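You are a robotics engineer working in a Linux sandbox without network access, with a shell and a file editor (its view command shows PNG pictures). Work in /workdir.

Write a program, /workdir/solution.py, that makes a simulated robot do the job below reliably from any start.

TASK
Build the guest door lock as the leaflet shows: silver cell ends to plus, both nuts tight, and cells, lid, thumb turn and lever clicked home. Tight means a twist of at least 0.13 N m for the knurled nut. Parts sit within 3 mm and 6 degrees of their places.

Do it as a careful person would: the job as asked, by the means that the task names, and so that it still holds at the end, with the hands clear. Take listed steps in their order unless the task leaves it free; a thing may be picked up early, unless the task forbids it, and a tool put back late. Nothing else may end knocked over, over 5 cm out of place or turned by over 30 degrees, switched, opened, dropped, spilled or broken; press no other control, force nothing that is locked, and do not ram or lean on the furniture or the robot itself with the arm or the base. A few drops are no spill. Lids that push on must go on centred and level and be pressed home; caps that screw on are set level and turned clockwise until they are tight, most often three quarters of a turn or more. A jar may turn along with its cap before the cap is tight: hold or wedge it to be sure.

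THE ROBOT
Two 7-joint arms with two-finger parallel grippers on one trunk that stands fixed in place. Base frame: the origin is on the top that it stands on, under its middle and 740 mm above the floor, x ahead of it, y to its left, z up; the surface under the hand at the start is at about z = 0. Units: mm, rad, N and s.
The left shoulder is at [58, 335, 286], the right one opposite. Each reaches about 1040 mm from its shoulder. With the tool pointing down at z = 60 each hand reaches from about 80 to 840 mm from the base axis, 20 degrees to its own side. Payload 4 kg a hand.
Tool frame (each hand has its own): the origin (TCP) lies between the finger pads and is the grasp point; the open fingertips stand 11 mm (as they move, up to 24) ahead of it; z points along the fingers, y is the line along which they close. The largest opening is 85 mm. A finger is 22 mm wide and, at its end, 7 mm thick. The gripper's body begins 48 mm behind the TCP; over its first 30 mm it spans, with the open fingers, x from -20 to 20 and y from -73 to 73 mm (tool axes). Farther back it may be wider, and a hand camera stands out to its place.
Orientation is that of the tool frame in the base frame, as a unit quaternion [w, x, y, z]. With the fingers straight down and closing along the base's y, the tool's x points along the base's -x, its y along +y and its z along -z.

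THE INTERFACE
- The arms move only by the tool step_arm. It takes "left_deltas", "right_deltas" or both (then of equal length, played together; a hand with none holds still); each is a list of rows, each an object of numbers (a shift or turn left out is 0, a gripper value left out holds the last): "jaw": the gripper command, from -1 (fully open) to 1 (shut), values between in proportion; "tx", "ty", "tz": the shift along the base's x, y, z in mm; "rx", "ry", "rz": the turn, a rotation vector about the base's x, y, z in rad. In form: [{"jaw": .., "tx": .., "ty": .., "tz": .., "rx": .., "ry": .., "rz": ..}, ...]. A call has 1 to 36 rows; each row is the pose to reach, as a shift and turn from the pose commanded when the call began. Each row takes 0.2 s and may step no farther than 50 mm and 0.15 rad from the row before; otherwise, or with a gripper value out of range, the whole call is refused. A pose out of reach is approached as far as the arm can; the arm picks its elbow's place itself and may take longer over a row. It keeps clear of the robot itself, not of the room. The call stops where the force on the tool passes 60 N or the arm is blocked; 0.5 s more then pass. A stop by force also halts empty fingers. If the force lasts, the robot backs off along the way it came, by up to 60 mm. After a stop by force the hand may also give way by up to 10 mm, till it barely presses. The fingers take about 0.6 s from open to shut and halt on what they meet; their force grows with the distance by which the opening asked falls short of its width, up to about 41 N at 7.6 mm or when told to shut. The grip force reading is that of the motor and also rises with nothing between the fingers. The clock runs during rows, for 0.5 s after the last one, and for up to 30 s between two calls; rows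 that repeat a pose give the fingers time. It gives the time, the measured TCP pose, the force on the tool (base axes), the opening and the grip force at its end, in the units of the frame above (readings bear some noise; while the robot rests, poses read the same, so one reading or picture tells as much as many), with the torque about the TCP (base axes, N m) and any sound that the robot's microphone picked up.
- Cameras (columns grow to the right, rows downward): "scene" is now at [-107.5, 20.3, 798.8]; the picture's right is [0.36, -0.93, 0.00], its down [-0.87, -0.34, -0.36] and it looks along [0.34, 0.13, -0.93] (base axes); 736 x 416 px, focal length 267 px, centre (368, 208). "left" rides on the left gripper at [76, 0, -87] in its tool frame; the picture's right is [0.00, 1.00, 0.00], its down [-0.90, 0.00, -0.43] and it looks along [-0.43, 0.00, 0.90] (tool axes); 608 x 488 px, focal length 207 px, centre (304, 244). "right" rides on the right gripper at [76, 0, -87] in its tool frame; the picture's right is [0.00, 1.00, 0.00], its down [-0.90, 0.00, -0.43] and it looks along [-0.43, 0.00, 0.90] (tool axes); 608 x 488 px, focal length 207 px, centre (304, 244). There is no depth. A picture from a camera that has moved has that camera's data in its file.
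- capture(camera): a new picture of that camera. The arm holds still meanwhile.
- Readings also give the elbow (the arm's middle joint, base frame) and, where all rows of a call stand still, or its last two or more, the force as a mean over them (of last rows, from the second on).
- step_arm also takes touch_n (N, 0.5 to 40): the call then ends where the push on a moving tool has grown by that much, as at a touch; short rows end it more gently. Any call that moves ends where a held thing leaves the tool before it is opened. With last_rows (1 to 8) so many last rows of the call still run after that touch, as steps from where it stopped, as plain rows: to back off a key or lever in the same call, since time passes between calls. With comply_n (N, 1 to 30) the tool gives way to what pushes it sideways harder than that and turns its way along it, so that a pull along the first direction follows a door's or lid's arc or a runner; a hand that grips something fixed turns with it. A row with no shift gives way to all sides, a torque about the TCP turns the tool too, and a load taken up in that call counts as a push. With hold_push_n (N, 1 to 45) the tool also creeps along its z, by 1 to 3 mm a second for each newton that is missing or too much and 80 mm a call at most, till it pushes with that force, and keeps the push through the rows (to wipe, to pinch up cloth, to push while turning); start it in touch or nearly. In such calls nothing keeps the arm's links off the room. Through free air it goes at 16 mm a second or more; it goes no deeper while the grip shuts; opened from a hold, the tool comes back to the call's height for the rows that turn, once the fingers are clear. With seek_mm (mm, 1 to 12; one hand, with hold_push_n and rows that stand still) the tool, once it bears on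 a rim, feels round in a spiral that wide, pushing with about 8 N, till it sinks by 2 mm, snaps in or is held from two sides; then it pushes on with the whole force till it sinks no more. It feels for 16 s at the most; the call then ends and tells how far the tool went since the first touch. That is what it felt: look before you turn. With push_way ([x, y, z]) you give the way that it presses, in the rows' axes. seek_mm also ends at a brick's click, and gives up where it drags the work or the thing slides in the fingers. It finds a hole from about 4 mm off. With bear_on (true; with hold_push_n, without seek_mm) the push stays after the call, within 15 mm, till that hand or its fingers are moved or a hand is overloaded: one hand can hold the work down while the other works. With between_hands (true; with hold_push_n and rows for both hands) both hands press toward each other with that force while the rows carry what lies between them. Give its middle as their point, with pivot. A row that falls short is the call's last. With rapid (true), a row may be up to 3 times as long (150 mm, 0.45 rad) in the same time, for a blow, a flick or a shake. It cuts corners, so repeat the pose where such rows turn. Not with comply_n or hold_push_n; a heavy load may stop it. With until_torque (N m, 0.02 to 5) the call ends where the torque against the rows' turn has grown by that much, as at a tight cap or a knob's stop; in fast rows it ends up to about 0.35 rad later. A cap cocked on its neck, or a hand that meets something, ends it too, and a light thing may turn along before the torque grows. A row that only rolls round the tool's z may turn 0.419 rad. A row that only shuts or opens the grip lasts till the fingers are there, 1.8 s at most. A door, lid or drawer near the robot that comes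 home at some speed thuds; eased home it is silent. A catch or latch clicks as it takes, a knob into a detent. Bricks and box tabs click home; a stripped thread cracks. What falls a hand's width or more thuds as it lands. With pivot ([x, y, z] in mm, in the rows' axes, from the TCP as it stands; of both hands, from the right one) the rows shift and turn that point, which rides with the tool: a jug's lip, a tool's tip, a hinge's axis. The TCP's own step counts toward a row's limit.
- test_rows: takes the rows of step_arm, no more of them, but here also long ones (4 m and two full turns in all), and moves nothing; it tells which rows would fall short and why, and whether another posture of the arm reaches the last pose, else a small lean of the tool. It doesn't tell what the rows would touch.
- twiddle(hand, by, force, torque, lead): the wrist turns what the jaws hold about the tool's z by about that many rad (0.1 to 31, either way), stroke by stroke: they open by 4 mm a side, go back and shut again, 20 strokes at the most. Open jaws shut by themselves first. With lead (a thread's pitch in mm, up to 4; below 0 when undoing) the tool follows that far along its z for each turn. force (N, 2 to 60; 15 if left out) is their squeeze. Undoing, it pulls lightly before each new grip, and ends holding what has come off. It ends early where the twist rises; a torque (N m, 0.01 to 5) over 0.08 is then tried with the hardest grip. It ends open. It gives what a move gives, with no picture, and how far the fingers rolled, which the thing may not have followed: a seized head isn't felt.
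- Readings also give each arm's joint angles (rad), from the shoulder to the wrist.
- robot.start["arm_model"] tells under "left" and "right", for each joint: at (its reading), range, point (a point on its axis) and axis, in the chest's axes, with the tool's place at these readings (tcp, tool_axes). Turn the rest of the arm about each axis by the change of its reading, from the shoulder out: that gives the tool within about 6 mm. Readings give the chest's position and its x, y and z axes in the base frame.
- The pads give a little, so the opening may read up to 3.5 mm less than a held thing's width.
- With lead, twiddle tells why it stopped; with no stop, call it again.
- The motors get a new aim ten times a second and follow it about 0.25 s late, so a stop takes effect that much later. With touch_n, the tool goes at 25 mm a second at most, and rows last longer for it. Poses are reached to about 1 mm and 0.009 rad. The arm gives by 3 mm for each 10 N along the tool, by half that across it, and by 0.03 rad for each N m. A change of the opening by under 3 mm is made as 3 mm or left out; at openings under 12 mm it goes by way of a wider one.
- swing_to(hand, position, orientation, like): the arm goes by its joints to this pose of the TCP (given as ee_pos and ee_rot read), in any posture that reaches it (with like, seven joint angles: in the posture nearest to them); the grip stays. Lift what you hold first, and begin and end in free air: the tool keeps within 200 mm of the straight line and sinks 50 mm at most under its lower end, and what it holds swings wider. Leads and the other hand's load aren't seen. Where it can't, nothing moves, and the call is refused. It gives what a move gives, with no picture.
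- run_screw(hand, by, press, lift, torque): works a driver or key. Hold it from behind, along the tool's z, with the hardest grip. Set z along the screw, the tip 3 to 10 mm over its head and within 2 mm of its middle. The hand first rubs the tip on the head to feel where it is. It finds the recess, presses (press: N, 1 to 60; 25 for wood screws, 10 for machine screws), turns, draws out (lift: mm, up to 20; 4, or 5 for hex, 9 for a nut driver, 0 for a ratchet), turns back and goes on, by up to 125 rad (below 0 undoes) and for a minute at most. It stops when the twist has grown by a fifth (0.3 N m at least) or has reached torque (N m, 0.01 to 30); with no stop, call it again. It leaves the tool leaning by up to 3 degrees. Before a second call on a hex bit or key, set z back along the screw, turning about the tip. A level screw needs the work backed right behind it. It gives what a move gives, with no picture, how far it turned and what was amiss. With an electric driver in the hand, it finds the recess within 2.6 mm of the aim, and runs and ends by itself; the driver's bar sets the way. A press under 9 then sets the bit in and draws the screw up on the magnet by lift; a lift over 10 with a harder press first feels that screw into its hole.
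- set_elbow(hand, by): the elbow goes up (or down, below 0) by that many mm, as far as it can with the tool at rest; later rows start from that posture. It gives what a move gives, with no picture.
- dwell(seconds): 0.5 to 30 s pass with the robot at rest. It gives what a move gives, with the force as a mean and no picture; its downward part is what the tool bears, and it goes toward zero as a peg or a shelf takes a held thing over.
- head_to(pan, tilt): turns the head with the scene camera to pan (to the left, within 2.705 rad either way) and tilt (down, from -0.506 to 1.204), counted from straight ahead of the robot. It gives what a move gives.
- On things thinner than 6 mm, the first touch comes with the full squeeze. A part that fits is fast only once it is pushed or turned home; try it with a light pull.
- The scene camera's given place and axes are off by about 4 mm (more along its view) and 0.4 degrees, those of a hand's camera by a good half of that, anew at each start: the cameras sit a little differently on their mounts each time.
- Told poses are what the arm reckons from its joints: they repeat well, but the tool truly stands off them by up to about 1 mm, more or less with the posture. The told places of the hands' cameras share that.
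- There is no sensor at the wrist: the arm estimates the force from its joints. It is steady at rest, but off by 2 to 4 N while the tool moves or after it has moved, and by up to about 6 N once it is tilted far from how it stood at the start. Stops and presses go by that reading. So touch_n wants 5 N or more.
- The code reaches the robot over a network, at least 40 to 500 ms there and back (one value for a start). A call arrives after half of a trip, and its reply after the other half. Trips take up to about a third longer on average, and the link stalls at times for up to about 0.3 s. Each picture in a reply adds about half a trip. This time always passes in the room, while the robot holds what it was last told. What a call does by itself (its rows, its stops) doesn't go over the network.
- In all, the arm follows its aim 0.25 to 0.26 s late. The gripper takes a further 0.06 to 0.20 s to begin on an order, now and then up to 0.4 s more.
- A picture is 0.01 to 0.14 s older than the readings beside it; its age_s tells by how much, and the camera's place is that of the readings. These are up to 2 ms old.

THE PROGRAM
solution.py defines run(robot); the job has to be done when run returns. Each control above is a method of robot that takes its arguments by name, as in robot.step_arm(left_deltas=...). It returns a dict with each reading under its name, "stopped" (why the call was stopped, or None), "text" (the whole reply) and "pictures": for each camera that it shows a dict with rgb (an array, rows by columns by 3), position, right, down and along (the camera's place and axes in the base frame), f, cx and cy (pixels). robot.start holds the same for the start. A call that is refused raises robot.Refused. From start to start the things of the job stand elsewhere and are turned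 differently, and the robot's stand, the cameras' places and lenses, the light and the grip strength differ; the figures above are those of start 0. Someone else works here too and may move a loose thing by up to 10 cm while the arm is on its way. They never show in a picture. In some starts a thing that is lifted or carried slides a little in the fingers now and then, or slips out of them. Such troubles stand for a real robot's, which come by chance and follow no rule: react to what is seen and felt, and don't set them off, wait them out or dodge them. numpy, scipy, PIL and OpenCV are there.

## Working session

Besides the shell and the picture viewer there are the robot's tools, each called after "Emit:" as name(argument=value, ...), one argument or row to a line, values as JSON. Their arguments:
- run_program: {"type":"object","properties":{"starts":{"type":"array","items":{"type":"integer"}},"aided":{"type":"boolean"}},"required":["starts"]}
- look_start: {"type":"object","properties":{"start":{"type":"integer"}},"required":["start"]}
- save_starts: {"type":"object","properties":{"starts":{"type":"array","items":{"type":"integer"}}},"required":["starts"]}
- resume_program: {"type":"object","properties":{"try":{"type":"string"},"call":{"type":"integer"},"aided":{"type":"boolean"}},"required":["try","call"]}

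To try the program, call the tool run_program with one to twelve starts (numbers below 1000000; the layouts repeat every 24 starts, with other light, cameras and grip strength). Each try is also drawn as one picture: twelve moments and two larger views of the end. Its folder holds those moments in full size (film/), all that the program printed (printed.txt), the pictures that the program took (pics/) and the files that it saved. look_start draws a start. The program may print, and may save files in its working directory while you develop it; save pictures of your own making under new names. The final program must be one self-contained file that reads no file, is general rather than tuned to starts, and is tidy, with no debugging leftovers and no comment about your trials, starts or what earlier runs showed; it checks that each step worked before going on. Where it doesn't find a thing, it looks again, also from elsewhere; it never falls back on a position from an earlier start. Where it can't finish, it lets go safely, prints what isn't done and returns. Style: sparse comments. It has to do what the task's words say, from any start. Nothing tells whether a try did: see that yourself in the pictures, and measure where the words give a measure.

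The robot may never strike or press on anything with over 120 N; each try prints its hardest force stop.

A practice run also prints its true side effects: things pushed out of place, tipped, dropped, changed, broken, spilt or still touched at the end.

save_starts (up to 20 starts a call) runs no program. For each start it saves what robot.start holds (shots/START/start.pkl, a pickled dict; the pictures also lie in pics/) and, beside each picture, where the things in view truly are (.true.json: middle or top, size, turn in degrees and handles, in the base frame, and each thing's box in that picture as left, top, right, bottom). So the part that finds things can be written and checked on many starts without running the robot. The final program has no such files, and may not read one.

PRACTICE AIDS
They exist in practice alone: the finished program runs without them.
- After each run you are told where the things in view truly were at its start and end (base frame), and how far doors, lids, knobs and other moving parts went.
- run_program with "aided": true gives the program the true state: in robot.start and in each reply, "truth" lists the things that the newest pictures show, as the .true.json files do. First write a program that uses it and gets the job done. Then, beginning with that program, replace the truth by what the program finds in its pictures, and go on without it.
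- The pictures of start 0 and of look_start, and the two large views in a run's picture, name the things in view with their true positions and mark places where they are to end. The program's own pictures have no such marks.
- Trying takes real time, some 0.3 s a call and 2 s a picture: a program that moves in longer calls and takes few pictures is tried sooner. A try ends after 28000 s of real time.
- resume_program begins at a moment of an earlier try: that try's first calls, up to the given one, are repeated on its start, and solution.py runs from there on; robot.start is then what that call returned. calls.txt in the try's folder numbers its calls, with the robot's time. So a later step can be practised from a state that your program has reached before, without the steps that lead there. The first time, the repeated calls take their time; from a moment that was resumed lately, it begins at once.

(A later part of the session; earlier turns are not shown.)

Emit:
run_program(
  starts=[10,4],
  aided=true,
)

```text
start 10: the program ran to its end; ended at 281 s after 117 calls; force stops 1, the hardest at 60 N; side effects: none; picture: runs/007_start10/film.png
truly, at the start (base frame, mm): spring cassette middle [541.0, -222.0, 7.0], turned -151.0 degrees; lock circuit board middle [488.0, -329.0, 7.0], turned 44.0 degrees; square spindle middle [454.0, 4.0, 41.0], turned -80.0 degrees; brass tailpiece middle [463.0, -45.0, 34.0], turned -80.0 degrees; cell holder middle [347.0, -31.0, 7.0], turned 24.0 degrees; lock cover middle [401.0, -649.0, 13.0], turned -119.0 degrees; lock cell middle [170.0, -103.0, 7.0], turned -2.0 degrees; lock cell middle [394.0, -132.0, 7.0], turned -62.0 degrees; lock cell middle [510.0, 90.0, 7.0], turned 1.0 degrees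; lock cell middle [95.0, 88.0, 7.0], turned 20.0 degrees; knurled nut middle [283.0, -650.0, 7.0], turned -109.0 degrees; knurled nut middle [422.0, -498.0, 7.0], turned -44.0 degrees; battery lid middle [144.0, -584.0, 13.0], turned -50.0 degrees; thumb turn middle [280.0, -837.0, 11.0], turned 9.0 degrees; door lever middle [588.0, -609.0, 17.0], turned -43.0 degrees; spindle block middle [463.0, -45.0, 13.0], turned -80.0 degrees
truly, at the end (base frame, mm): spring cassette middle [541.0, -222.0, 7.0], turned -151.0 degrees; lock circuit board middle [488.0, -329.0, 7.0], turned 44.0 degrees; square spindle middle [454.0, 4.0, 41.0], turned -80.0 degrees; cell holder middle [347.0, -31.0, 7.0], turned 24.0 degrees; lock cover middle [401.0, -649.0, 13.0], turned -119.0 degrees; lock cell middle [170.0, -103.0, 7.0], turned -2.0 degrees; lock cell middle [394.0, -132.0, 7.0], turned -62.0 degrees; lock cell middle [510.0, 90.0, 7.0], turned 1.0 degrees; lock cell middle [95.0, 88.0, 7.0], turned 20.0 degrees; knurled nut middle [283.0, -650.0, 7.0], turned -109.0 degrees; knurled nut middle [422.0, -498.0, 7.0], turned -44.0 degrees; battery lid middle [144.0, -584.0, 13.0], turned -50.0 degrees; thumb turn middle [280.0, -837.0, 11.0], turned 9.0 degrees; door lever middle [588.0, -609.0, 17.0], turned -43.0 degrees; lever rest middle [558.0, -557.0, 20.0], turned -161.0 degrees; leaflet middle [690.0, -256.0, 133.0], turned -88.0 degrees
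.5] minz 280
right sw0.0 dq [ 0.01  0.    0.01 -0.   -0.    0.01 -0.  ] err [-0.2  0.   0.2] minz 210
right sw0.0 dq [-0.   -0.    0.    0.   -0.01 -0.01  0.01] err [-0.3  0.1 -0.2] minz 210
right sw0.0 dq [ 0.02 -0.    0.03  0.   -0.02 -0.    0.02] err [ 0.4 -0.3  0.3] minz 210
right sw0.0 dq [-0.2   0.01 -0.21 -0.01  0.01  0.   -0.01] err [-0.3  0.1  0.4] minz 210
right sw-0.1 dq [ 0.01  0.02  0.02 -0.02  0.01  0.   -0.  ] err [0.4 0.  0. ] minz 209
right sw0.0 dq [-0.27  0.   -0.25 -0.01 -0.01  0.    0.03] err [-0.3 -0.4  0.2] minz 207
right sw0.0 dq [-0.13  0.01 -0.12 -0.01 -0.01  0.    0.02] err [ 0.2  0.3 -0.2] minz 210
right sw0.0 dq [-0.04  0.   -0.04 -0.    0.    0.    0.  ] err [ 0.5 -0.3 -0.3] minz 210
right sw0.0 dq [ 0.01 -0.    0.03 -0.   -0.01  0.    0.01] err [ 0.1  0.1 -0.3] minz 211
left sw0.0 dq [-0.  0.  0. -0. -0.  0.  0.] err [ 0.2 -0.5  0.1] minz 210
left sw0.0 dq [-0.01 -0.    0.    0.   -0.   -0.    0.01] err [-0.3  0.7  0.2] minz 210
left sw-0.1 dq [-0.34 -0.08 -0.39  0.02  0.1  -0.01 -0.1 ] err [-0.4  0.1  0.3] minz 210
left sw0.0 dq [-0.01 -0.   -0.02  0.    0.02 -0.   -0.01] err [0.  0.2 0.1] minz 210
no posture 288.0 -410.0 210 -1.5707963267948966
no posture 248.0 -460.0 210 -3.141592653589793
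left sw0.0 dq [-0.    0.    0.01 -0.01 -0.01  0.01  0.  ] err [0.2 0.2 0.2] minz 210
left sw-0.1 dq [ 0.01  0.02  0.01 -0.02  0.01  0.   -0.  ] err [-0.4  0.1  0.1] minz 211
right sw0.0 dq [-0.02  0.   -0.03 -0.    0.03  0.   -0.02] err [-0.35  0.03  0.5 ] minz 150
right sw0.0 dq [ 0.01 -0.    0.01  0.   -0.   -0.    0.01] err [0.33 0.13 0.  ] minz 149
right sw0.0 dq [-0.02  0.   -0.02  0.    0.02 -0.   -0.01] err [0.05 0.07 0.2 ] minz 150
right sw0.0 dq [-0.01  0.   -0.02 -0.    0.01 -0.   -0.01] err [-0.23  0.37  0.  ] minz 150
right sw0.0 dq [-0.   -0.   -0.    0.   -0.   -0.    0.01] err [ 0.44 -0.31  0.  ] minz 150
right sw0.0 dq [-0.01  0.   -0.01 -0.    0.    0.    0.01] err [ 0.09 -0.29 -0.4 ] minz 150
right sw0.0 dq [-0.01 -0.   -0.01  0.    0.01 -0.   -0.  ] err [0.06 0.21 0.2 ] minz 150
right sw0.0 dq [-0.  0. -0. -0. -0.  0.  0.] err [ 0.21 -0.31  0.3 ] minz 150
right sw0.0 dq [ 0.04 -0.    0.07  0.   -0.04 -0.    0.04] err [0.  0.1 0.2] minz 150
right sw0.0 dq [ 0.01 -0.    0.03  0.   -0.02 -0.    0.02] err [-0.3 -0.2  0. ] minz 150
right sw0.0 dq [-0.01  0.   -0.01 -0.    0.   -0.   -0.  ] err [ 0.4  0.1 -0.6] minz 150
right sw0.0 dq [-0.02  0.   -0.03 -0.    0.01  0.   -0.01] err [0.2 0.4 0. ] minz 150
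real 262 s, cpu 1 s

start 4: the program ran to its end; ended at 180 s after 70 calls; force stops 0; side effects: none; picture: runs/007_start4/film.png
truly, at the start (base frame, mm): spring cassette middle [366.0, 36.0, 7.0], turned 160.0 degrees; lock circuit board middle [234.0, 216.0, 7.0], turned -11.0 degrees; square spindle middle [416.0, 288.0, 41.0], turned -88.0 degrees; brass tailpiece middle [418.0, 238.0, 34.0], turned -88.0 degrees; cell holder middle [251.0, 308.0, 7.0], turned 178.0 degrees; lock cover middle [310.0, -232.0, 13.0], turned 0.0 degrees; lock cell middle [505.0, 471.0, 7.0], turned 67.0 degrees; lock cell middle [340.0, 250.0, 7.0], turned 87.0 degrees; lock cell middle [233.0, 482.0, 16.0], turned 52.0 degrees; knurled nut middle [359.0, -287.0, 7.0], turned -101.0 degrees; knurled nut middle [184.0, -408.0, 7.0], turned 83.0 degrees; battery lid middle [264.0, -369.0, 13.0], turned -114.0 degrees; thumb turn middle [320.0, -484.0, 11.0], turned -37.0 degrees; door lever middle [457.0, -298.0, 18.0], turned -170.0 degrees; leaflet middle [615.0, 72.0, 133.0], turned -103.0 degrees; oil can middle [660.0, 500.0, 93.0], turned -70.0 degrees
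truly, at the end (base frame, mm): spring cassette middle [366.0, 36.0, 7.0], turned 160.0 degrees; lock circuit board middle [234.0, 216.0, 7.0], turned -11.0 degrees; square spindle middle [416.0, 288.0, 41.0], turned -88.0 degrees; cell holder middle [251.0, 308.0, 7.0], turned 178.0 degrees; lock cover middle [310.0, -232.0, 13.0], turned 0.0 degrees; lock cell middle [505.0, 471.0, 7.0], turned 67.0 degrees; lock cell middle [340.0, 250.0, 7.0], turned 87.0 degrees; lock cell middle [155.0, 392.0, 7.0], turned -142.0 degrees; lock cell middle [233.0, 482.0, 16.0], turned 52.0 degrees; knurled nut middle [359.0, -287.0, 7.0], turned -101.0 degrees; knurled nut middle [184.0, -408.0, 7.0], turned 83.0 degrees; battery lid middle [264.0, -369.0, 13.0], turned -114.0 degrees; thumb turn middle [320.0, -484.0, 11.0], turned -37.0 degrees; door lever middle [457.0, -298.0, 18.0], turned -170.0 degrees; cell rest middle [287.0, 478.0, 5.0], turned -97.0 degrees; ring binder middle [610.0, -620.0, 159.0], turned -86.0 degrees
door 243.0 -2.0 0.38400453
left sw0.0 dq [ 0.25 -0.04  0.26  0.04  0.   -0.   -0.  ] err [-0.4  0.3 -0.4] minz 323
right sw0.0 dq [ 0.    0.    0.01 -0.   -0.    0.    0.01] err [0.  0.3 0.4] minz 210
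right sw0.0 dq [ 0.01  0.    0.02 -0.   -0.    0.    0.01] err [ 0.1 -0.1  0.1] minz 210
right sw0.0 dq [ 0.23 -0.    0.24  0.   -0.01  0.    0.02] err [ 0.1  0.  -0.1] minz 210
right sw0.0 dq [-0.07  0.   -0.07 -0.    0.01  0.    0.  ] err [ 0.1 -0.3  0. ] minz 210
right sw0.0 dq [-0.05  0.   -0.07  0.    0.04 -0.   -0.03] err [-0.4 -0.2 -0.4] minz 210
right sw0.0 dq [ 0. -0.  0.  0.  0. -0.  0.] err [-0.5 -0.3 -0.2] minz 210
right sw0.0 dq [ 0.04 -0.    0.05  0.   -0.    0.    0.01] err [0.2 0.  0. ] minz 210
right sw0.0 dq [ 0.02 -0.    0.03 -0.   -0.02  0.    0.03] err [0.3 0.2 0.4] minz 210
right sw0.0 dq [ 0.19 -0.    0.19  0.01 -0.    0.    0.01] err [-0.2  0.  -0.1] minz 210
left sw0.0 dq [-0.03  0.   -0.04 -0.    0.02  0.   -0.02] err [-0.6  0.   0. ] minz 210
left sw0.0 dq [ 0.02 -0.    0.02 -0.   -0.01  0.    0.01] err [0.2 0.3 0.1] minz 210
left sw0.0 dq [-0.14  0.   -0.14 -0.01  0.    0.    0.  ] err [ 0.1 -0.4  0.5] minz 210
left sw0.0 dq [ 0.19 -0.    0.2   0.   -0.01 -0.    0.02] err [-0.1  0.6 -0.3] minz 210
left sw0.0 dq [-0.06  0.   -0.07 -0.01  0.02  0.   -0.03] err [ 0.1 -0.3  0.3] minz 210
left sw0.0 dq [ 0.01 -0.    0.02  0.   -0.01  0.    0.01] err [-0.1  0.1  0.4] minz 210
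left sw0.0 dq [-0.02  0.   -0.03 -0.01  0.02  0.01 -0.01] err [0.3 0.2 0.2] minz 210
left sw0.0 dq [-0.06  0.   -0.07 -0.    0.02 -0.   -0.01] err [-0.3  0.1  0.1] minz 210
left sw0.0 dq [ 0.27 -0.04  0.27  0.04  0.   -0.    0.  ] err [-0.1 -0.1  0.3] minz 210
real 152 s, cpu 1 s
```

```bash
cd /workdir; ls runs; head -40 runs/*_start10/trace.txt | cut -c1-220
```

```text
002_start1
003_start0
004_start0
005_start0
006_start0
007_start10
007_start4
## door 288.0 -350.0 0.2643222
1 t8.1 swing l  p[320.1, 270.3, 329.5] F[2.1, -0.1, 0.0] w85.3 g0.2 ey319.0 
## left sw-0.1 dq [ 0.02  0.02  0.02 -0.01  0.01 -0.   -0.01] err [ 0.1  0.3 -0.5] minz 280
2 t9.3 step_ l  p[320.0, 269.4, 330.6] F[0.9, 0.1, 0.0] w85.3 g0.0 ey320.0 
3 t18.9 swing r  p[399.8, -500.0, 210.2] F[1.5, -0.1, 0.8] w85.3 g0.0 ey-386.9 
## right sw0.0 dq [ 0.01  0.    0.01 -0.   -0.    0.01 -0.  ] err [-0.2  0.   0.2] minz 210
4 t20.1 step_ r  p[399.7, -499.9, 210.3] F[1.2, -0.8, 0.5] w85.3 g0.1 ey-385.9 
5 capture right #0
6 t22.8 swing r  p[329.7, -779.9, 209.8] F[1.9, -0.7, 0.9] w85.3 g0.2 ey-532.0 
## right sw0.0 dq [-0.   -0.    0.    0.   -0.01 -0.01  0.01] err [-0.3  0.1 -0.2] minz 210
7 t24.0 step_ r  p[330.0, -779.7, 209.7] F[2.1, -0.4, -0.4] w85.3 g0.1 ey-532.1 
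8 capture right #1
9 t31.3 swing r  p[230.4, -780.3, 210.3] F[2.4, -2.1, -0.3] w85.3 g0.1 ey-515.9 
## right sw0.0 dq [ 0.02 -0.    0.03  0.   -0.02 -0.    0.02] err [ 0.4 -0.3  0.3] minz 210
10 t32.5 step_ r  p[229.6, -780.0, 209.1] F[2.2, -1.8, 0.0] w85.3 g0.0 ey-517.0 
11 capture right #2
12 t42.6 swing r  p[229.7, -129.9, 210.4] F[3.3, -1.2, -0.7] w85.3 g0.0 ey-327.0 
## right sw0.0 dq [-0.2   0.01 -0.21 -0.01  0.01  0.   -0.01] err [-0.3  0.1  0.4] minz 210
13 t43.8 step_ r  p[230.0, -129.9, 209.3] F[2.2, -0.2, 0.7] w85.3 g0.1 ey-327.9 
14 capture right #3
15 t47.3 swing r  p[348.4, -250.0, 210.0] F[0.8, -0.7, -0.2] w85.3 g0.1 ey-354.0 
## right sw-0.1 dq [ 0.01  0.02  0.02 -0.02  0.01  0.   -0.  ] err [0.4 0.  0. ] minz 209
16 t48.5 step_ r  p[348.2, -249.9, 209.9] F[0.8, -1.2, -0.3] w85.3 g0.1 ey-353.1 
17 t50.2 step_ r  p[347.1, -249.5, 140.6] F[2.6, -0.1, -1.1] w85.3 g0.0 ey-363.0 
18 capture right #4
19 t51.6 step_ r  p[347.8, -250.1, 209.3] F[2.4, -0.5, -1.6] w85.3 g0.1 ey-355.1 
20 t54.8 swing r  p[287.7, -410.4, 210.2] F[2.7, 0.4, -1.4] w85.3 g0.1 ey-328.0 
## right sw0.0 dq [-0.27  0.   -0.25 -0.01 -0.01  0.    0.03] err [-0.3 -0.4  0.2] minz 207
21 t56.1 step_ r  p[288.3, -409.3, 210.0] F[3.1, -0.5, -0.9] w85.3 g0.0 ey-329.1 
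22 t57.7 step_ r  p[287.5, -410.3, 140.0] F[1.8, 0.4, -1.2] w85.3 g0.0 ey-366.9 
23 capture right #5
24 t59.2 step_ r  p[288.6, -409.5, 210.3] F[2.4, -1.7, -2.3] w85.3 g0.0 ey-328.9 
25 t63.8 swing r  p[248.2, -459.7, 209.8] F[4.2, 1.1, 0.1] w85.3 g0.0 ey-318.9 
## right sw0.0 dq [-0.13  0.01 -0.12 -0.01 -0.01  0.    0.02] err [ 0.2  0.3 -0.2] minz 210
26 t65.0 step_ r  p[247.8, -460.5, 210.2] F[3.1, 1.0, 0.7] w85.3 g0.1 ey-316.9 
27 t66.6 step_ r  p[247.8, -459.6, 140.2] F[3.1, -2.0, 1.7] w85.3 g0.1 ey-363.0 
28 capture right #6
29 t68.1 step_ r  p[248.2, -460.6, 209.4] F[1.9, 0.2, -3.3] w85.3 g0.1 ey-319.1 
30 t75.7 swing r  p[288.5, -290.3, 209.7] F[2.8, -1.3, -0.3] w85.3 g0.1 ey-338.1 
## right sw0.0 dq [-0.04  0.   -0.04 -0.    0.    0.    0.  ] err [ 0.5 -0.3 -0.3] minz 210
```

```bash
cd /workdir; ls; ls src dev runs; wc -l src/*.py dev/*.py; grep -n 'stopped' runs/007_start10/trace.txt | head; tail -5 runs/007_start10/trace.txt
```

```text
__pycache__
dev
pics
runs
shots
solution.py
src
start0
dev:
ba.py
base.py
build.sh
hook.py
lay.py
leaf.py
lib.py
show.py
t_survey.py

runs:
002_start1
003_start0
004_start0
005_start0
006_start0
007_start10
007_start4

src:
a_geom.py
b_shape.py
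c2_grip.py
c_models.py
d_view.py
g_arm.py
   57 src/a_geom.py
  110 src/b_shape.py
   18 src/c2_grip.py
   18 src/c_models.py
  120 src/d_view.py
  135 src/g_arm.py
   31 dev/ba.py
   33 dev/base.py
   37 dev/hook.py
   13 dev/lay.py
    5 dev/leaf.py
   84 dev/lib.py
   34 dev/show.py
   44 dev/t_survey.py
  739 total
140:110 t269.8 step_ r  p[366.7, -497.3, 70.5] F[2.3, -1.4, 4.2] w85.5 g0.8 ey-435.0 stops so far: 1, the hardest at 60 N | stopped in row 4 (right hand): the force on the tool passed its limit at 60 N (the readings are from after the stop); the commanded pose is now the measured one
## right sw0.0 dq [-0.02  0.   -0.03 -0.    0.01  0.   -0.01] err [0.2 0.4 0. ] minz 150
114 t277.7 step_ r  p[421.6, -518.5, 150.1] F[0.1, 0.8, -0.3] w85.3 g0.1 ey-418.9 stops so far: 1, the hardest at 60 N
115 t279.6 step_ r  p[421.7, -517.8, 50.0] F[0.4, -0.6, -0.6] w85.3 g0.1 ey-450.0 stops so far: 1, the hardest at 60 N
116 capture right #24
117 t281.2 step_ r  p[422.0, -518.1, 150.1] F[1.5, -1.1, -1.4] w85.3 g0.1 ey-417.9 stops so far: 1, the hardest at 60 N
```

```bash
cd /workdir; for f in src/*.py; do echo "#### $f"; cat $f; done
```

```text
#### src/a_geom.py
"""Builds the guest door lock. Lengths are in mm; poses are 4 x 4 matrices in the base frame."""
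import itertools
from collections import namedtuple

import cv2
import numpy as np
from numpy import pi, radians
from numpy.linalg import inv, norm
from scipy.ndimage import maximum_filter, uniform_filter1d
from scipy.spatial.transform import Rotation

# ---------------------------------------------------------------- geometry

UP = np.array([0.0, 0.0, 1.0])


def turn(x=0.0, y=0.0, z=0.0):
    pose = np.eye(4)
    pose[:3, :3] = cv2.Rodrigues(np.array([x, y, z], float))[0]
    return pose


def shift(x=0.0, y=0.0, z=0.0):
    pose = np.eye(4)
    pose[:3, 3] = x, y, z
    return pose


def flat(x, y, z, yaw):
    return shift(x, y, z) @ turn(z=yaw)


def apply(pose, points):
    return np.asarray(points, float) @ pose[:3, :3].T + pose[:3, 3]


def rotvec(pose):
    return Rotation.from_matrix(pose[:3, :3]).as_rotvec()


def twist(step):
    return shift(*step[:3]) @ turn(*step[3:])


def untwist(pose):
    return np.r_[pose[:3, 3], rotvec(pose)]


def yaw_of(pose):
    return np.arctan2(pose[1, 0], pose[0, 0])


def wrap(angle, period=2 * pi):
    return (angle + period / 2) % period - period / 2


DOWN = turn(y=pi)
#### src/b_shape.py

# ---------------------------------------------------------------- shapes

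# A box, or with an axis a cylinder. Its edges count in a fit with the weight "trust".
Solid = namedtuple('Solid', 'lo hi stuff axis trust')


def box(x, y, z, stuff, axis=None, trust=1.0):
    """A span is (from, to) or a half width."""
    spans = np.array([s if np.ndim(s) else (-s, s) for s in (x, y, z)], float)
    return Solid(spans.min(1), spans.max(1), stuff, axis, trust)


def post(x, y, radius, z, stuff, trust=1.0):
    return box((x - radius, x + radius), (y - radius, y + radius), z, stuff, 2, trust)


def on(z):
    """The span of a mark on a face at height z."""
    return z, z + 0.05


class Shape:
    def __init__(self, solids, spacing=1.5):
        self.solids = solids
        self.spacing = spacing
        self.lo = np.array([s.lo for s in solids])
        self.hi = np.array([s.hi for s in solids])
        self.stuff = np.array([STUFFS.index(s.stuff) for s in solids])
        self.bulky = (self.hi - self.lo).min(1) > 0.1
        self.low, self.high = self.lo.min(0), self.hi.max(0)
        self.middle, self.radius = (self.low + self.high) / 2, norm(self.high - self.low) / 2

    def cast(self, eye, rays):
        """For unit rays from the eye: how far they go, and the solid and face they meet."""
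        best, met = np.full(len(rays), np.inf), np.zeros(len(rays), int)
        faces = np.zeros(len(rays), int)
        rays = np.where(np.abs(rays) < 1e-9, 1e-9, rays)
        for i, s in enumerate(self.solids):
            a, b = (s.lo - eye) / rays, (s.hi - eye) / rays
            enter, leave = np.minimum(a, b), np.maximum(a, b).min(1)
            face, enter = enter.argmax(1), enter.max(1)
            if s.axis is not None:
                across = [k for k in range(3) if k != s.axis]
                start, way = (eye - (s.lo + s.hi) / 2)[across], rays[:, across]
                radius = (s.hi - s.lo)[across].mean() / 2 - 0.01
                a, b = (way ** 2).sum(1), way @ start
                gap = b * b - a * (start @ start - radius ** 2)
                root = np.sqrt(np.maximum(gap, 0))
                face = np.where((-b - root) / a > enter, 3, face)
                enter = np.maximum(enter, (-b - root) / a)
                leave = np.where(gap > 0, np.minimum(leave, (root - b) / a), -np.inf)
            hit = (enter < leave) & (enter > 0) & (enter < best)
            best[hit], met[hit], faces[hit] = enter[hit], i, face[hit]
        return best, met, faces

    def edges(self, eye):
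        """Points on the edges and outlines, with their directions, solids and edge numbers."""
        found = []
        for i, s in enumerate(self.solids):
            if not s.trust:
                continue
            size, unit = s.hi - s.lo, np.eye(3)
            ends = [(1,) if size[k] < 0.1 else (0, 1) for k in range(3)]
            lines = []
            if s.axis is None:
                for k in range(3):
                    u, v = (k + 1) % 3, (k + 2) % 3
                    lines += [(k, a * unit[u] + b * unit[v]) for a in ends[u] for b in ends[v]]
            else:
                k, u, v = s.axis, (s.axis + 1) % 3, (s.axis + 2) % 3
                angles = np.linspace(0, 2 * pi, max(12, int(pi * size[u] / self.spacing)), False)
                cos, sin = np.cos(angles)[:, None], np.sin(angles)[:, None]
                ring = (1 + cos) / 2 * unit[u] + (1 + sin) / 2 * unit[v]
                found += [(s.lo + (ring + a * unit[k]) * size, cos * unit[v] - sin * unit[u], i)
                          for a in ends[k]]
                off = eye - (s.lo + s.hi) / 2
                spread = np.arccos(min(1.0, size[u] / 2 / (np.hypot(off[u], off[v]) + 1e-9)))
                for a in np.arctan2(off[v], off[u]) + np.array([-spread, spread]):
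                    lines.append((k, (1 + np.cos(a)) / 2 * unit[u] + (1 + np.sin(a)) / 2 * unit[v]))
            for k, corner in lines:
                if size[k] > 2.5:
                    count = int(np.clip(size[k] / self.spacing, 2, 50))
                    along = np.linspace(1, size[k] - 1, count)[:, None] * unit[k]
                    found.append((s.lo + corner * size + along, np.tile(unit[k], (count, 1)), i))
        counts = [len(f[0]) for f in found]
        return (np.vstack([f[0] for f in found]), np.vstack([f[1] for f in found]),
                np.repeat([f[2] for f in found], counts), np.repeat(np.arange(len(found)), counts))

    def distance(self, points):
        """How far the points are from the shape; below 0 inside it."""
        best = np.full(len(points), np.inf)
        for s in itertools.compress(self.solids, self.bulky):
            off, half = np.abs(points - (s.lo + s.hi) / 2), (s.hi - s.lo) / 2
            if s.axis is None:
                out = off - half
            else:
                u, v = (s.axis + 1) % 3, (s.axis + 2) % 3
                out = np.c_[np.hypot(off[:, u], off[:, v]) - half[u], off[:, s.axis] - half[s.axis]]
            best = np.minimum(best, norm(np.maximum(out, 0), axis=1) + np.minimum(out.max(1), 0))
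        return best


class Thing:
    def __init__(self, kind, pose, shape=None):
        self.kind, self.pose, self.shape = kind, pose, shape or SHAPES[kind]

    @property
    def middle(self):
        return apply(self.pose, self.shape.middle)
#### src/c2_grip.py


def tip_reach(opening):
    """How far the fingertips stand ahead of the TCP."""
    return float(np.interp(opening, [0, 8, 21, 42, 64, 85], [24.4, 24.7, 24.5, 22.6, 18.3, 11.2]))


def gripper(opening):
    half, tip = opening / 2, tip_reach(opening)
    solids = [box(20, 42, (-103, -48), 'black', trust=0)]
    for s in (-1, 1):
        solids += [box(11, (s * half, s * (half + 6.7)), (tip - 37.5, tip), 'black'),
                   box(9, (s * (half + 6), s * (half + 13)), (tip - 40, tip - 6), 'black', trust=0),
                   box(14.5, (s * (half + 1), s * (half + 20)), (tip - 50, tip - 36), 'black', trust=0),
                   box(14.5, (s * (half + 10), s * (half + 35)), (tip - 62, tip - 44), 'black', trust=0),
                   box(19.5, (s * (half / 2 + 1), s * (half / 2 + 47)), (-62, tip - 56), 'black', trust=0),
                   box(19.5, (s * 10, s * 72), (-90, -55), 'black', trust=0)]
    return Shape(solids)
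#### src/c_models.py

STUFFS = ['table', 'door', 'wood', 'brass', 'steel', 'black', 'grey', 'green', 'blue', 'red', 'white']
TOP = 63.5
PLATE = 66.0
SHAPES = {
    'door': Shape([
        box(184, (-59, 69), (20, TOP), 'door'),
        box(152, 24.3, (TOP, PLATE), 'steel'),
        box((90, 146), (41.5, 57.5), on(TOP), 'white'),
        box((-105.9, -96.9), 4.5, on(PLATE), 'black'),
        box((-61.2, -54.2), 3.5, on(PLATE), 'black'),
        post(-36, 14, 3.5, (PLATE, PLATE + 4), 'brass'), post(-36, -14, 3.5, (PLATE, PLATE + 4), 'brass'),
        post(-4, 7, 3.5, (PLATE, PLATE + 4), 'brass'), post(-4, -14, 3.5, (PLATE, PLATE + 4), 'brass'),
        post(-36, -14, 1.5, (PLATE + 4, PLATE + 10), 'brass'), post(-4, 7, 1.5, (PLATE + 4, PLATE + 10), 'brass'),
        post(-140.5, 0, 3.5, (PLATE, PLATE + 21), 'steel'), post(16.5, 0, 3.5, (PLATE, PLATE + 21), 'steel'),
        post(-140.5, 0, 2.2, (PLATE + 21, PLATE + 33), 'steel'), post(16.5, 0, 2.2, (PLATE + 21, PLATE + 33), 'steel'),
    ]),
}
#### src/d_view.py

# ---------------------------------------------------------------- pictures

MOUNT = shift(75.8, 0, -86.8) @ turn(y=-np.arcsin(0.43)) @ turn(z=pi / 2)


class View:
    def __init__(self, picture, arm=None):
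        self.arm = arm
        self.f, self.centre = picture['f'], np.array([picture['cx'], picture['cy']]) - 0.5
        self.rgb = cv2.GaussianBlur(picture['rgb'][..., :3].astype(np.float32), (0, 0), 0.6)
        self.size = np.array(self.rgb.shape[1::-1])
        self.told = np.eye(4)
        self.told[:3] = np.array([picture[k] for k in ('right', 'down', 'along', 'position')]).T
        if arm:
            self.hand = Thing('hand', arm.tool, gripper(arm.opening))

    @property
    def pose(self):
        return self.hand.pose @ self.arm.mount if self.arm else self.told

    def project(self, points):
        local = apply(inv(self.pose), points)
        depth = np.maximum(local[..., 2:], 1e-3)
        return self.centre + self.f * local[..., :2] / depth, depth[..., 0]

    def rays(self, pixels):
        rays = np.c_[(pixels - self.centre) / self.f, np.ones(len(pixels))] @ self.pose[:3, :3].T
        return rays / norm(rays, axis=1)[:, None]

    def inside(self, pixels, border=3):
        return ((pixels > border) & (pixels < self.size - 1 - border)).all(-1)

    def cast(self, pixels, things):
        """What the things should show at these pixels: range, stuff and a number for the face."""
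        eye, rays = self.pose[:3, 3], self.rays(pixels)
        best = np.where(rays[:, 2] < 0, eye[2] / np.maximum(-rays[:, 2], 1e-6), 1e6)
        stuff, label = np.zeros(len(rays), int), np.full(len(rays), -1)
        for n, thing in enumerate(things):
            off = thing.middle - eye
            near = np.flatnonzero(off @ off - (rays @ off) ** 2 < thing.shape.radius ** 2)
            if len(near):
                back = inv(thing.pose)
                far, met, face = thing.shape.cast(apply(back, eye), rays[near] @ back[:3, :3].T)
                hit = far < best[near]
                near = near[hit]
                best[near], stuff[near] = far[hit], thing.shape.stuff[met[hit]]
                label[near] = n * 1000 + stuff[near] * 4 + face[hit]
        return best, stuff, label

    def across(self, points, ways):
        """Pixels of edge points, the edges' normals in the picture, and pixels per mm along the edge."""
        pixels = self.project(points)[0]
        along = (self.project(points + 0.1 * ways)[0] - pixels) * 10
        length = norm(along, axis=1) + 1e-9
        return pixels, np.c_[-along[:, 1], along[:, 0]] / length[:, None], length


def sample(image, pixels):
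    pixels = pixels.astype(np.float32)
    return cv2.remap(image, pixels[..., 0], pixels[..., 1], cv2.INTER_LINEAR, borderMode=cv2.BORDER_REPLICATE)


class Outline:
    """The edges of a thing that a view should show."""

    def __init__(self, thing, view, others):
        self.thing, self.view = thing, view
        eye = view.pose[:3, 3]
        points, ways, solid, edge = thing.shape.edges(apply(inv(thing.pose), eye))
        world = apply(thing.pose, points)
        pixels, normal, length = view.across(world, ways @ thing.pose[:3, :3].T)
        keep = np.flatnonzero(view.inside(pixels) & (length > 0.15))
        pixels, normal = pixels[keep], normal[keep]
        things = [thing] + [t for t in others + ([view.hand] if view.arm else []) if t is not thing]
        probes = pixels + np.array([0, -0.3, 0.3, -2, 2])[:, None, None] * normal
        far, stuff, label = (a.reshape(5, -1) for a in view.cast(probes.reshape(-1, 2), things))
        reach = norm(world[keep] - eye, axis=1)
        seen = (far[0] > reach - 0.5) & ((label[1] != label[2]) | (np.abs(far[1] - far[2]) > 3))
        seen &= ((label[3:] // 1000 <= 0) | (far[3:] > reach - 3)).all(0)
        lone = (label[1] == label[3]) & (label[2] == label[4])
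        weight = np.array([s.trust for s in thing.shape.solids])[solid[keep]]
        weight *= np.where(lone, 1, 0.15) * np.where(stuff[1] == stuff[2], 0.4, 1)
        weight *= np.where(world[keep, 2] < 0.7, 0.3, 1) * np.minimum(1, length[keep] * thing.shape.spacing / 1.5)
        keep = keep[seen]
        self.points, self.ways, self.solid, self.edge = points[keep], ways[keep], solid[keep], edge[keep]
        self.weight, self.sides = weight[seen], stuff[1:3, seen]

    def measure(self, reach):
        """Looks up to reach pixels to either side: offsets, their weights and their slopes per mm."""
        view, pose = self.view, self.thing.pose
        world = apply(pose, self.points)
        pixels, normal, _ = view.across(world, self.ways @ pose[:3, :3].T)
        steps = np.arange(-reach - 1, reach + 1.01, 0.5)
        profile = sample(view.rgb, pixels[:, None] + steps[:, None] * normal[:, None])
        slope = profile[:, 2:] - profile[:, :-2]
        for lag in (1, -1):
            slope = slope + 0.5 * np.roll(slope, lag, 0) * (np.roll(self.edge, lag) == self.edge)[:, None, None]
        strength = norm(slope, axis=2) / 2.25
        left, mid, right = strength[:, :-2], strength[:, 1:-1], strength[:, 2:]
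        steps = steps[2:-2]
        merit = (mid >= left) * (mid > right) * mid / (mid + 25) / (1 + (steps / reach) ** 2 * 2)
        rows, best = np.arange(len(mid)), merit.argmax(1)
        left, mid, right = left[rows, best], mid[rows, best], right[rows, best]
        offset = steps[best] + 0.25 * np.clip((right - left) / (2 * mid - left - right + 1e-6), -1, 1)
        clear = (merit[rows, best] > 0) * mid ** 2 / (mid ** 2 + 100)
        camera = view.pose
        depth = (world - camera[:3, 3]) @ camera[:3, 2]
        gain = np.c_[normal * view.f, -((pixels - view.centre) * normal).sum(1)] / depth[:, None]
        return world, offset, clear, gain @ camera[:3, :3].T


def jacobian(frame, points, gain):
    """Pixel offsets per twist of the points in that frame."""
    axes = frame[:3, :3]
    return np.c_[gain @ axes, np.cross(points - frame[:3, 3], gain) @ axes]


def robust(offset, reach):
    return 1 / (1 + (offset / (0.3 * reach)) ** 2) ** 2
#### src/g_arm.py

# ---------------------------------------------------------------- arms

UPPER_ARM, FOREARM, WRIST_TO_TCP = 421.0, 314.5, 309.5
TRAVEL_Z = 210.0


class Trouble(Exception):
    """A step did not work out."""


def unit(v):
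    return v / (norm(v) + 1e-12)


def jaw_for(opening):
    return float(np.clip(1 - opening / 42.5, -1, 1))


def between(a, b, part):
    step = np.r_[b[:3, 3] - a[:3, 3], rotvec(b @ inv(a))] * part
    pose = turn(*step[3:]) @ a
    pose[:3, 3] = a[:3, 3] + step[:3]
    return pose


def raised(pose, dz):
    return shift(z=dz) @ pose


class Arm:
    def __init__(self, bench, side):
        self.bench, self.side = bench, side
        self.sign = 1 if side == 'left' else -1
        model = bench.robot.start['arm_model'][side]
        self.shoulder = np.array(bench.reading['chest position']) + [*model['point'][0][:2], model['point'][1][2]]
        self.limits = np.array(model['range'])
        self.signs = np.array([-self.sign, 1, self.sign, 1, self.sign, 1, self.sign])
        self.flange = np.eye(4)
        self.flange[:3, :3] = self.chain(self.joints)[1][:3, :3].T @ self.tool[:3, :3]
        self.mount = MOUNT.copy()

    def read(self, name):
        return np.array(self.bench.reading[f'{self.side}_{name}'], float)

    @property
    def tool(self):
        pose = shift(*self.read('ee_pos'))
        pose[:3, :3] = Rotation.from_quat(np.roll(self.read('ee_rot'), -1)).as_matrix()
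        return pose

    @property
    def joints(self):
        return self.read('joint angles')

    @property
    def opening(self):
        return float(self.read('opening'))

    def chain(self, joints):
        """Shoulder, elbow, wrist and TCP at these joint angles, and the tool's pose."""
        q = joints * self.signs
        pose, points = shift(*self.shoulder), [self.shoulder]
        for k, length in enumerate((UPPER_ARM, FOREARM, WRIST_TO_TCP)):
            pose = pose @ turn(z=q[2 * k]) @ turn(y=q[2 * k + 1]) @ shift(z=length)
            points.append(pose[:3, 3])
        return np.array(points), pose @ turn(z=q[6]) @ self.flange

    def span(self, tool):
        return norm(tool[:3, 3] - WRIST_TO_TCP * tool[:3, 2] - self.shoulder)

    def reaches(self, tool, margin=0.0):
        return 246 + margin < self.span(tool) < 728 - margin

    def solve(self, tool, swivel):
        """Joint angles for a pose, with the elbow swung by that angle from its highest place."""
        wrist = tool[:3, 3] - WRIST_TO_TCP * tool[:3, 2] - self.shoulder
        span, way = np.clip(norm(wrist), 200, 734), unit(wrist)
        along = (UPPER_ARM ** 2 - FOREARM ** 2 + span ** 2) / (2 * span)
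        side = unit(np.cross(UP, way))
        out = np.cos(swivel) * np.cross(way, side) + np.sin(swivel) * side
        elbow = along * way + np.sqrt(UPPER_ARM ** 2 - along ** 2) * out
        frame, q = np.eye(4), []
        for k, link in enumerate((elbow, wrist - elbow, tool[:3, 2])):
            x, y, z = unit(link) @ frame[:3, :3]
            roll, bend = np.arctan2(y, x), np.arccos(np.clip(z, -1, 1))
            if k == 0 and abs(bend) < 0.02:
                roll = np.arctan2(way[1], way[0])
            if k != 1 and np.cos(roll - (np.arctan2(way[1], way[0]) if k == 0 else 0)) < -0.3:
                roll, bend = wrap(roll + pi), -bend
            frame = frame @ turn(z=roll) @ turn(y=bend)
            q += [roll, bend]
        return np.r_[q, yaw_of(inv(frame) @ tool @ inv(self.flange))] * self.signs

    def call(self, name, **args):
        reply = getattr(self.bench.robot, name)(**args)
        self.bench.reading = reply
        return reply

    def rows(self, poses, opening=None, rest=0, **options):
        """Runs through the poses, one to a row. Returns why it stopped, if it did."""
        poses, start = list(poses) + [poses[-1]] * rest, self.tool
        while poses:
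            batch, poses, rows = poses[:36], poses[36:], []
            for pose in batch:
                step = np.r_[pose[:3, 3] - start[:3, 3], rotvec(pose @ inv(start))]
                rows.append(dict(zip(('tx', 'ty', 'tz', 'rx', 'ry', 'rz'), map(float, step))))
                if opening is not None:
                    rows[-1]['jaw'] = jaw_for(opening)
            stopped = self.call('step_arm', **{self.side + '_deltas': rows}, **options)['stopped']
            if stopped:
                return stopped
            start = batch[-1]
        return None

    def line(self, *goals, step=40.0):
        poses, start = [], self.tool
        for goal in goals:
            length = max(norm(goal[:3, 3] - start[:3, 3]) / step, norm(rotvec(goal @ inv(start))) / 0.13)
            count = max(1, int(np.ceil(length)))
            poses += [between(start, goal, (k + 1) / count) for k in range(count)]
            start = goal
        return poses

    def move(self, *goals, step=40.0, rest=1, opening=None, **options):
        return self.rows(self.line(*goals, step=step), opening, rest, **options)

    def swing(self, tool, joints):
        quaternion = np.roll(Rotation.from_matrix(tool[:3, :3]).as_quat(), 1)
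        return self.call('swing_to', hand=self.side, position=tool[:3, 3].tolist(),
                         orientation=quaternion.tolist(), like=joints.tolist())['stopped']

    def look(self):
        picture = self.bench.robot.capture(camera=self.side)['pictures'][self.side]
        return View(picture, self)
```

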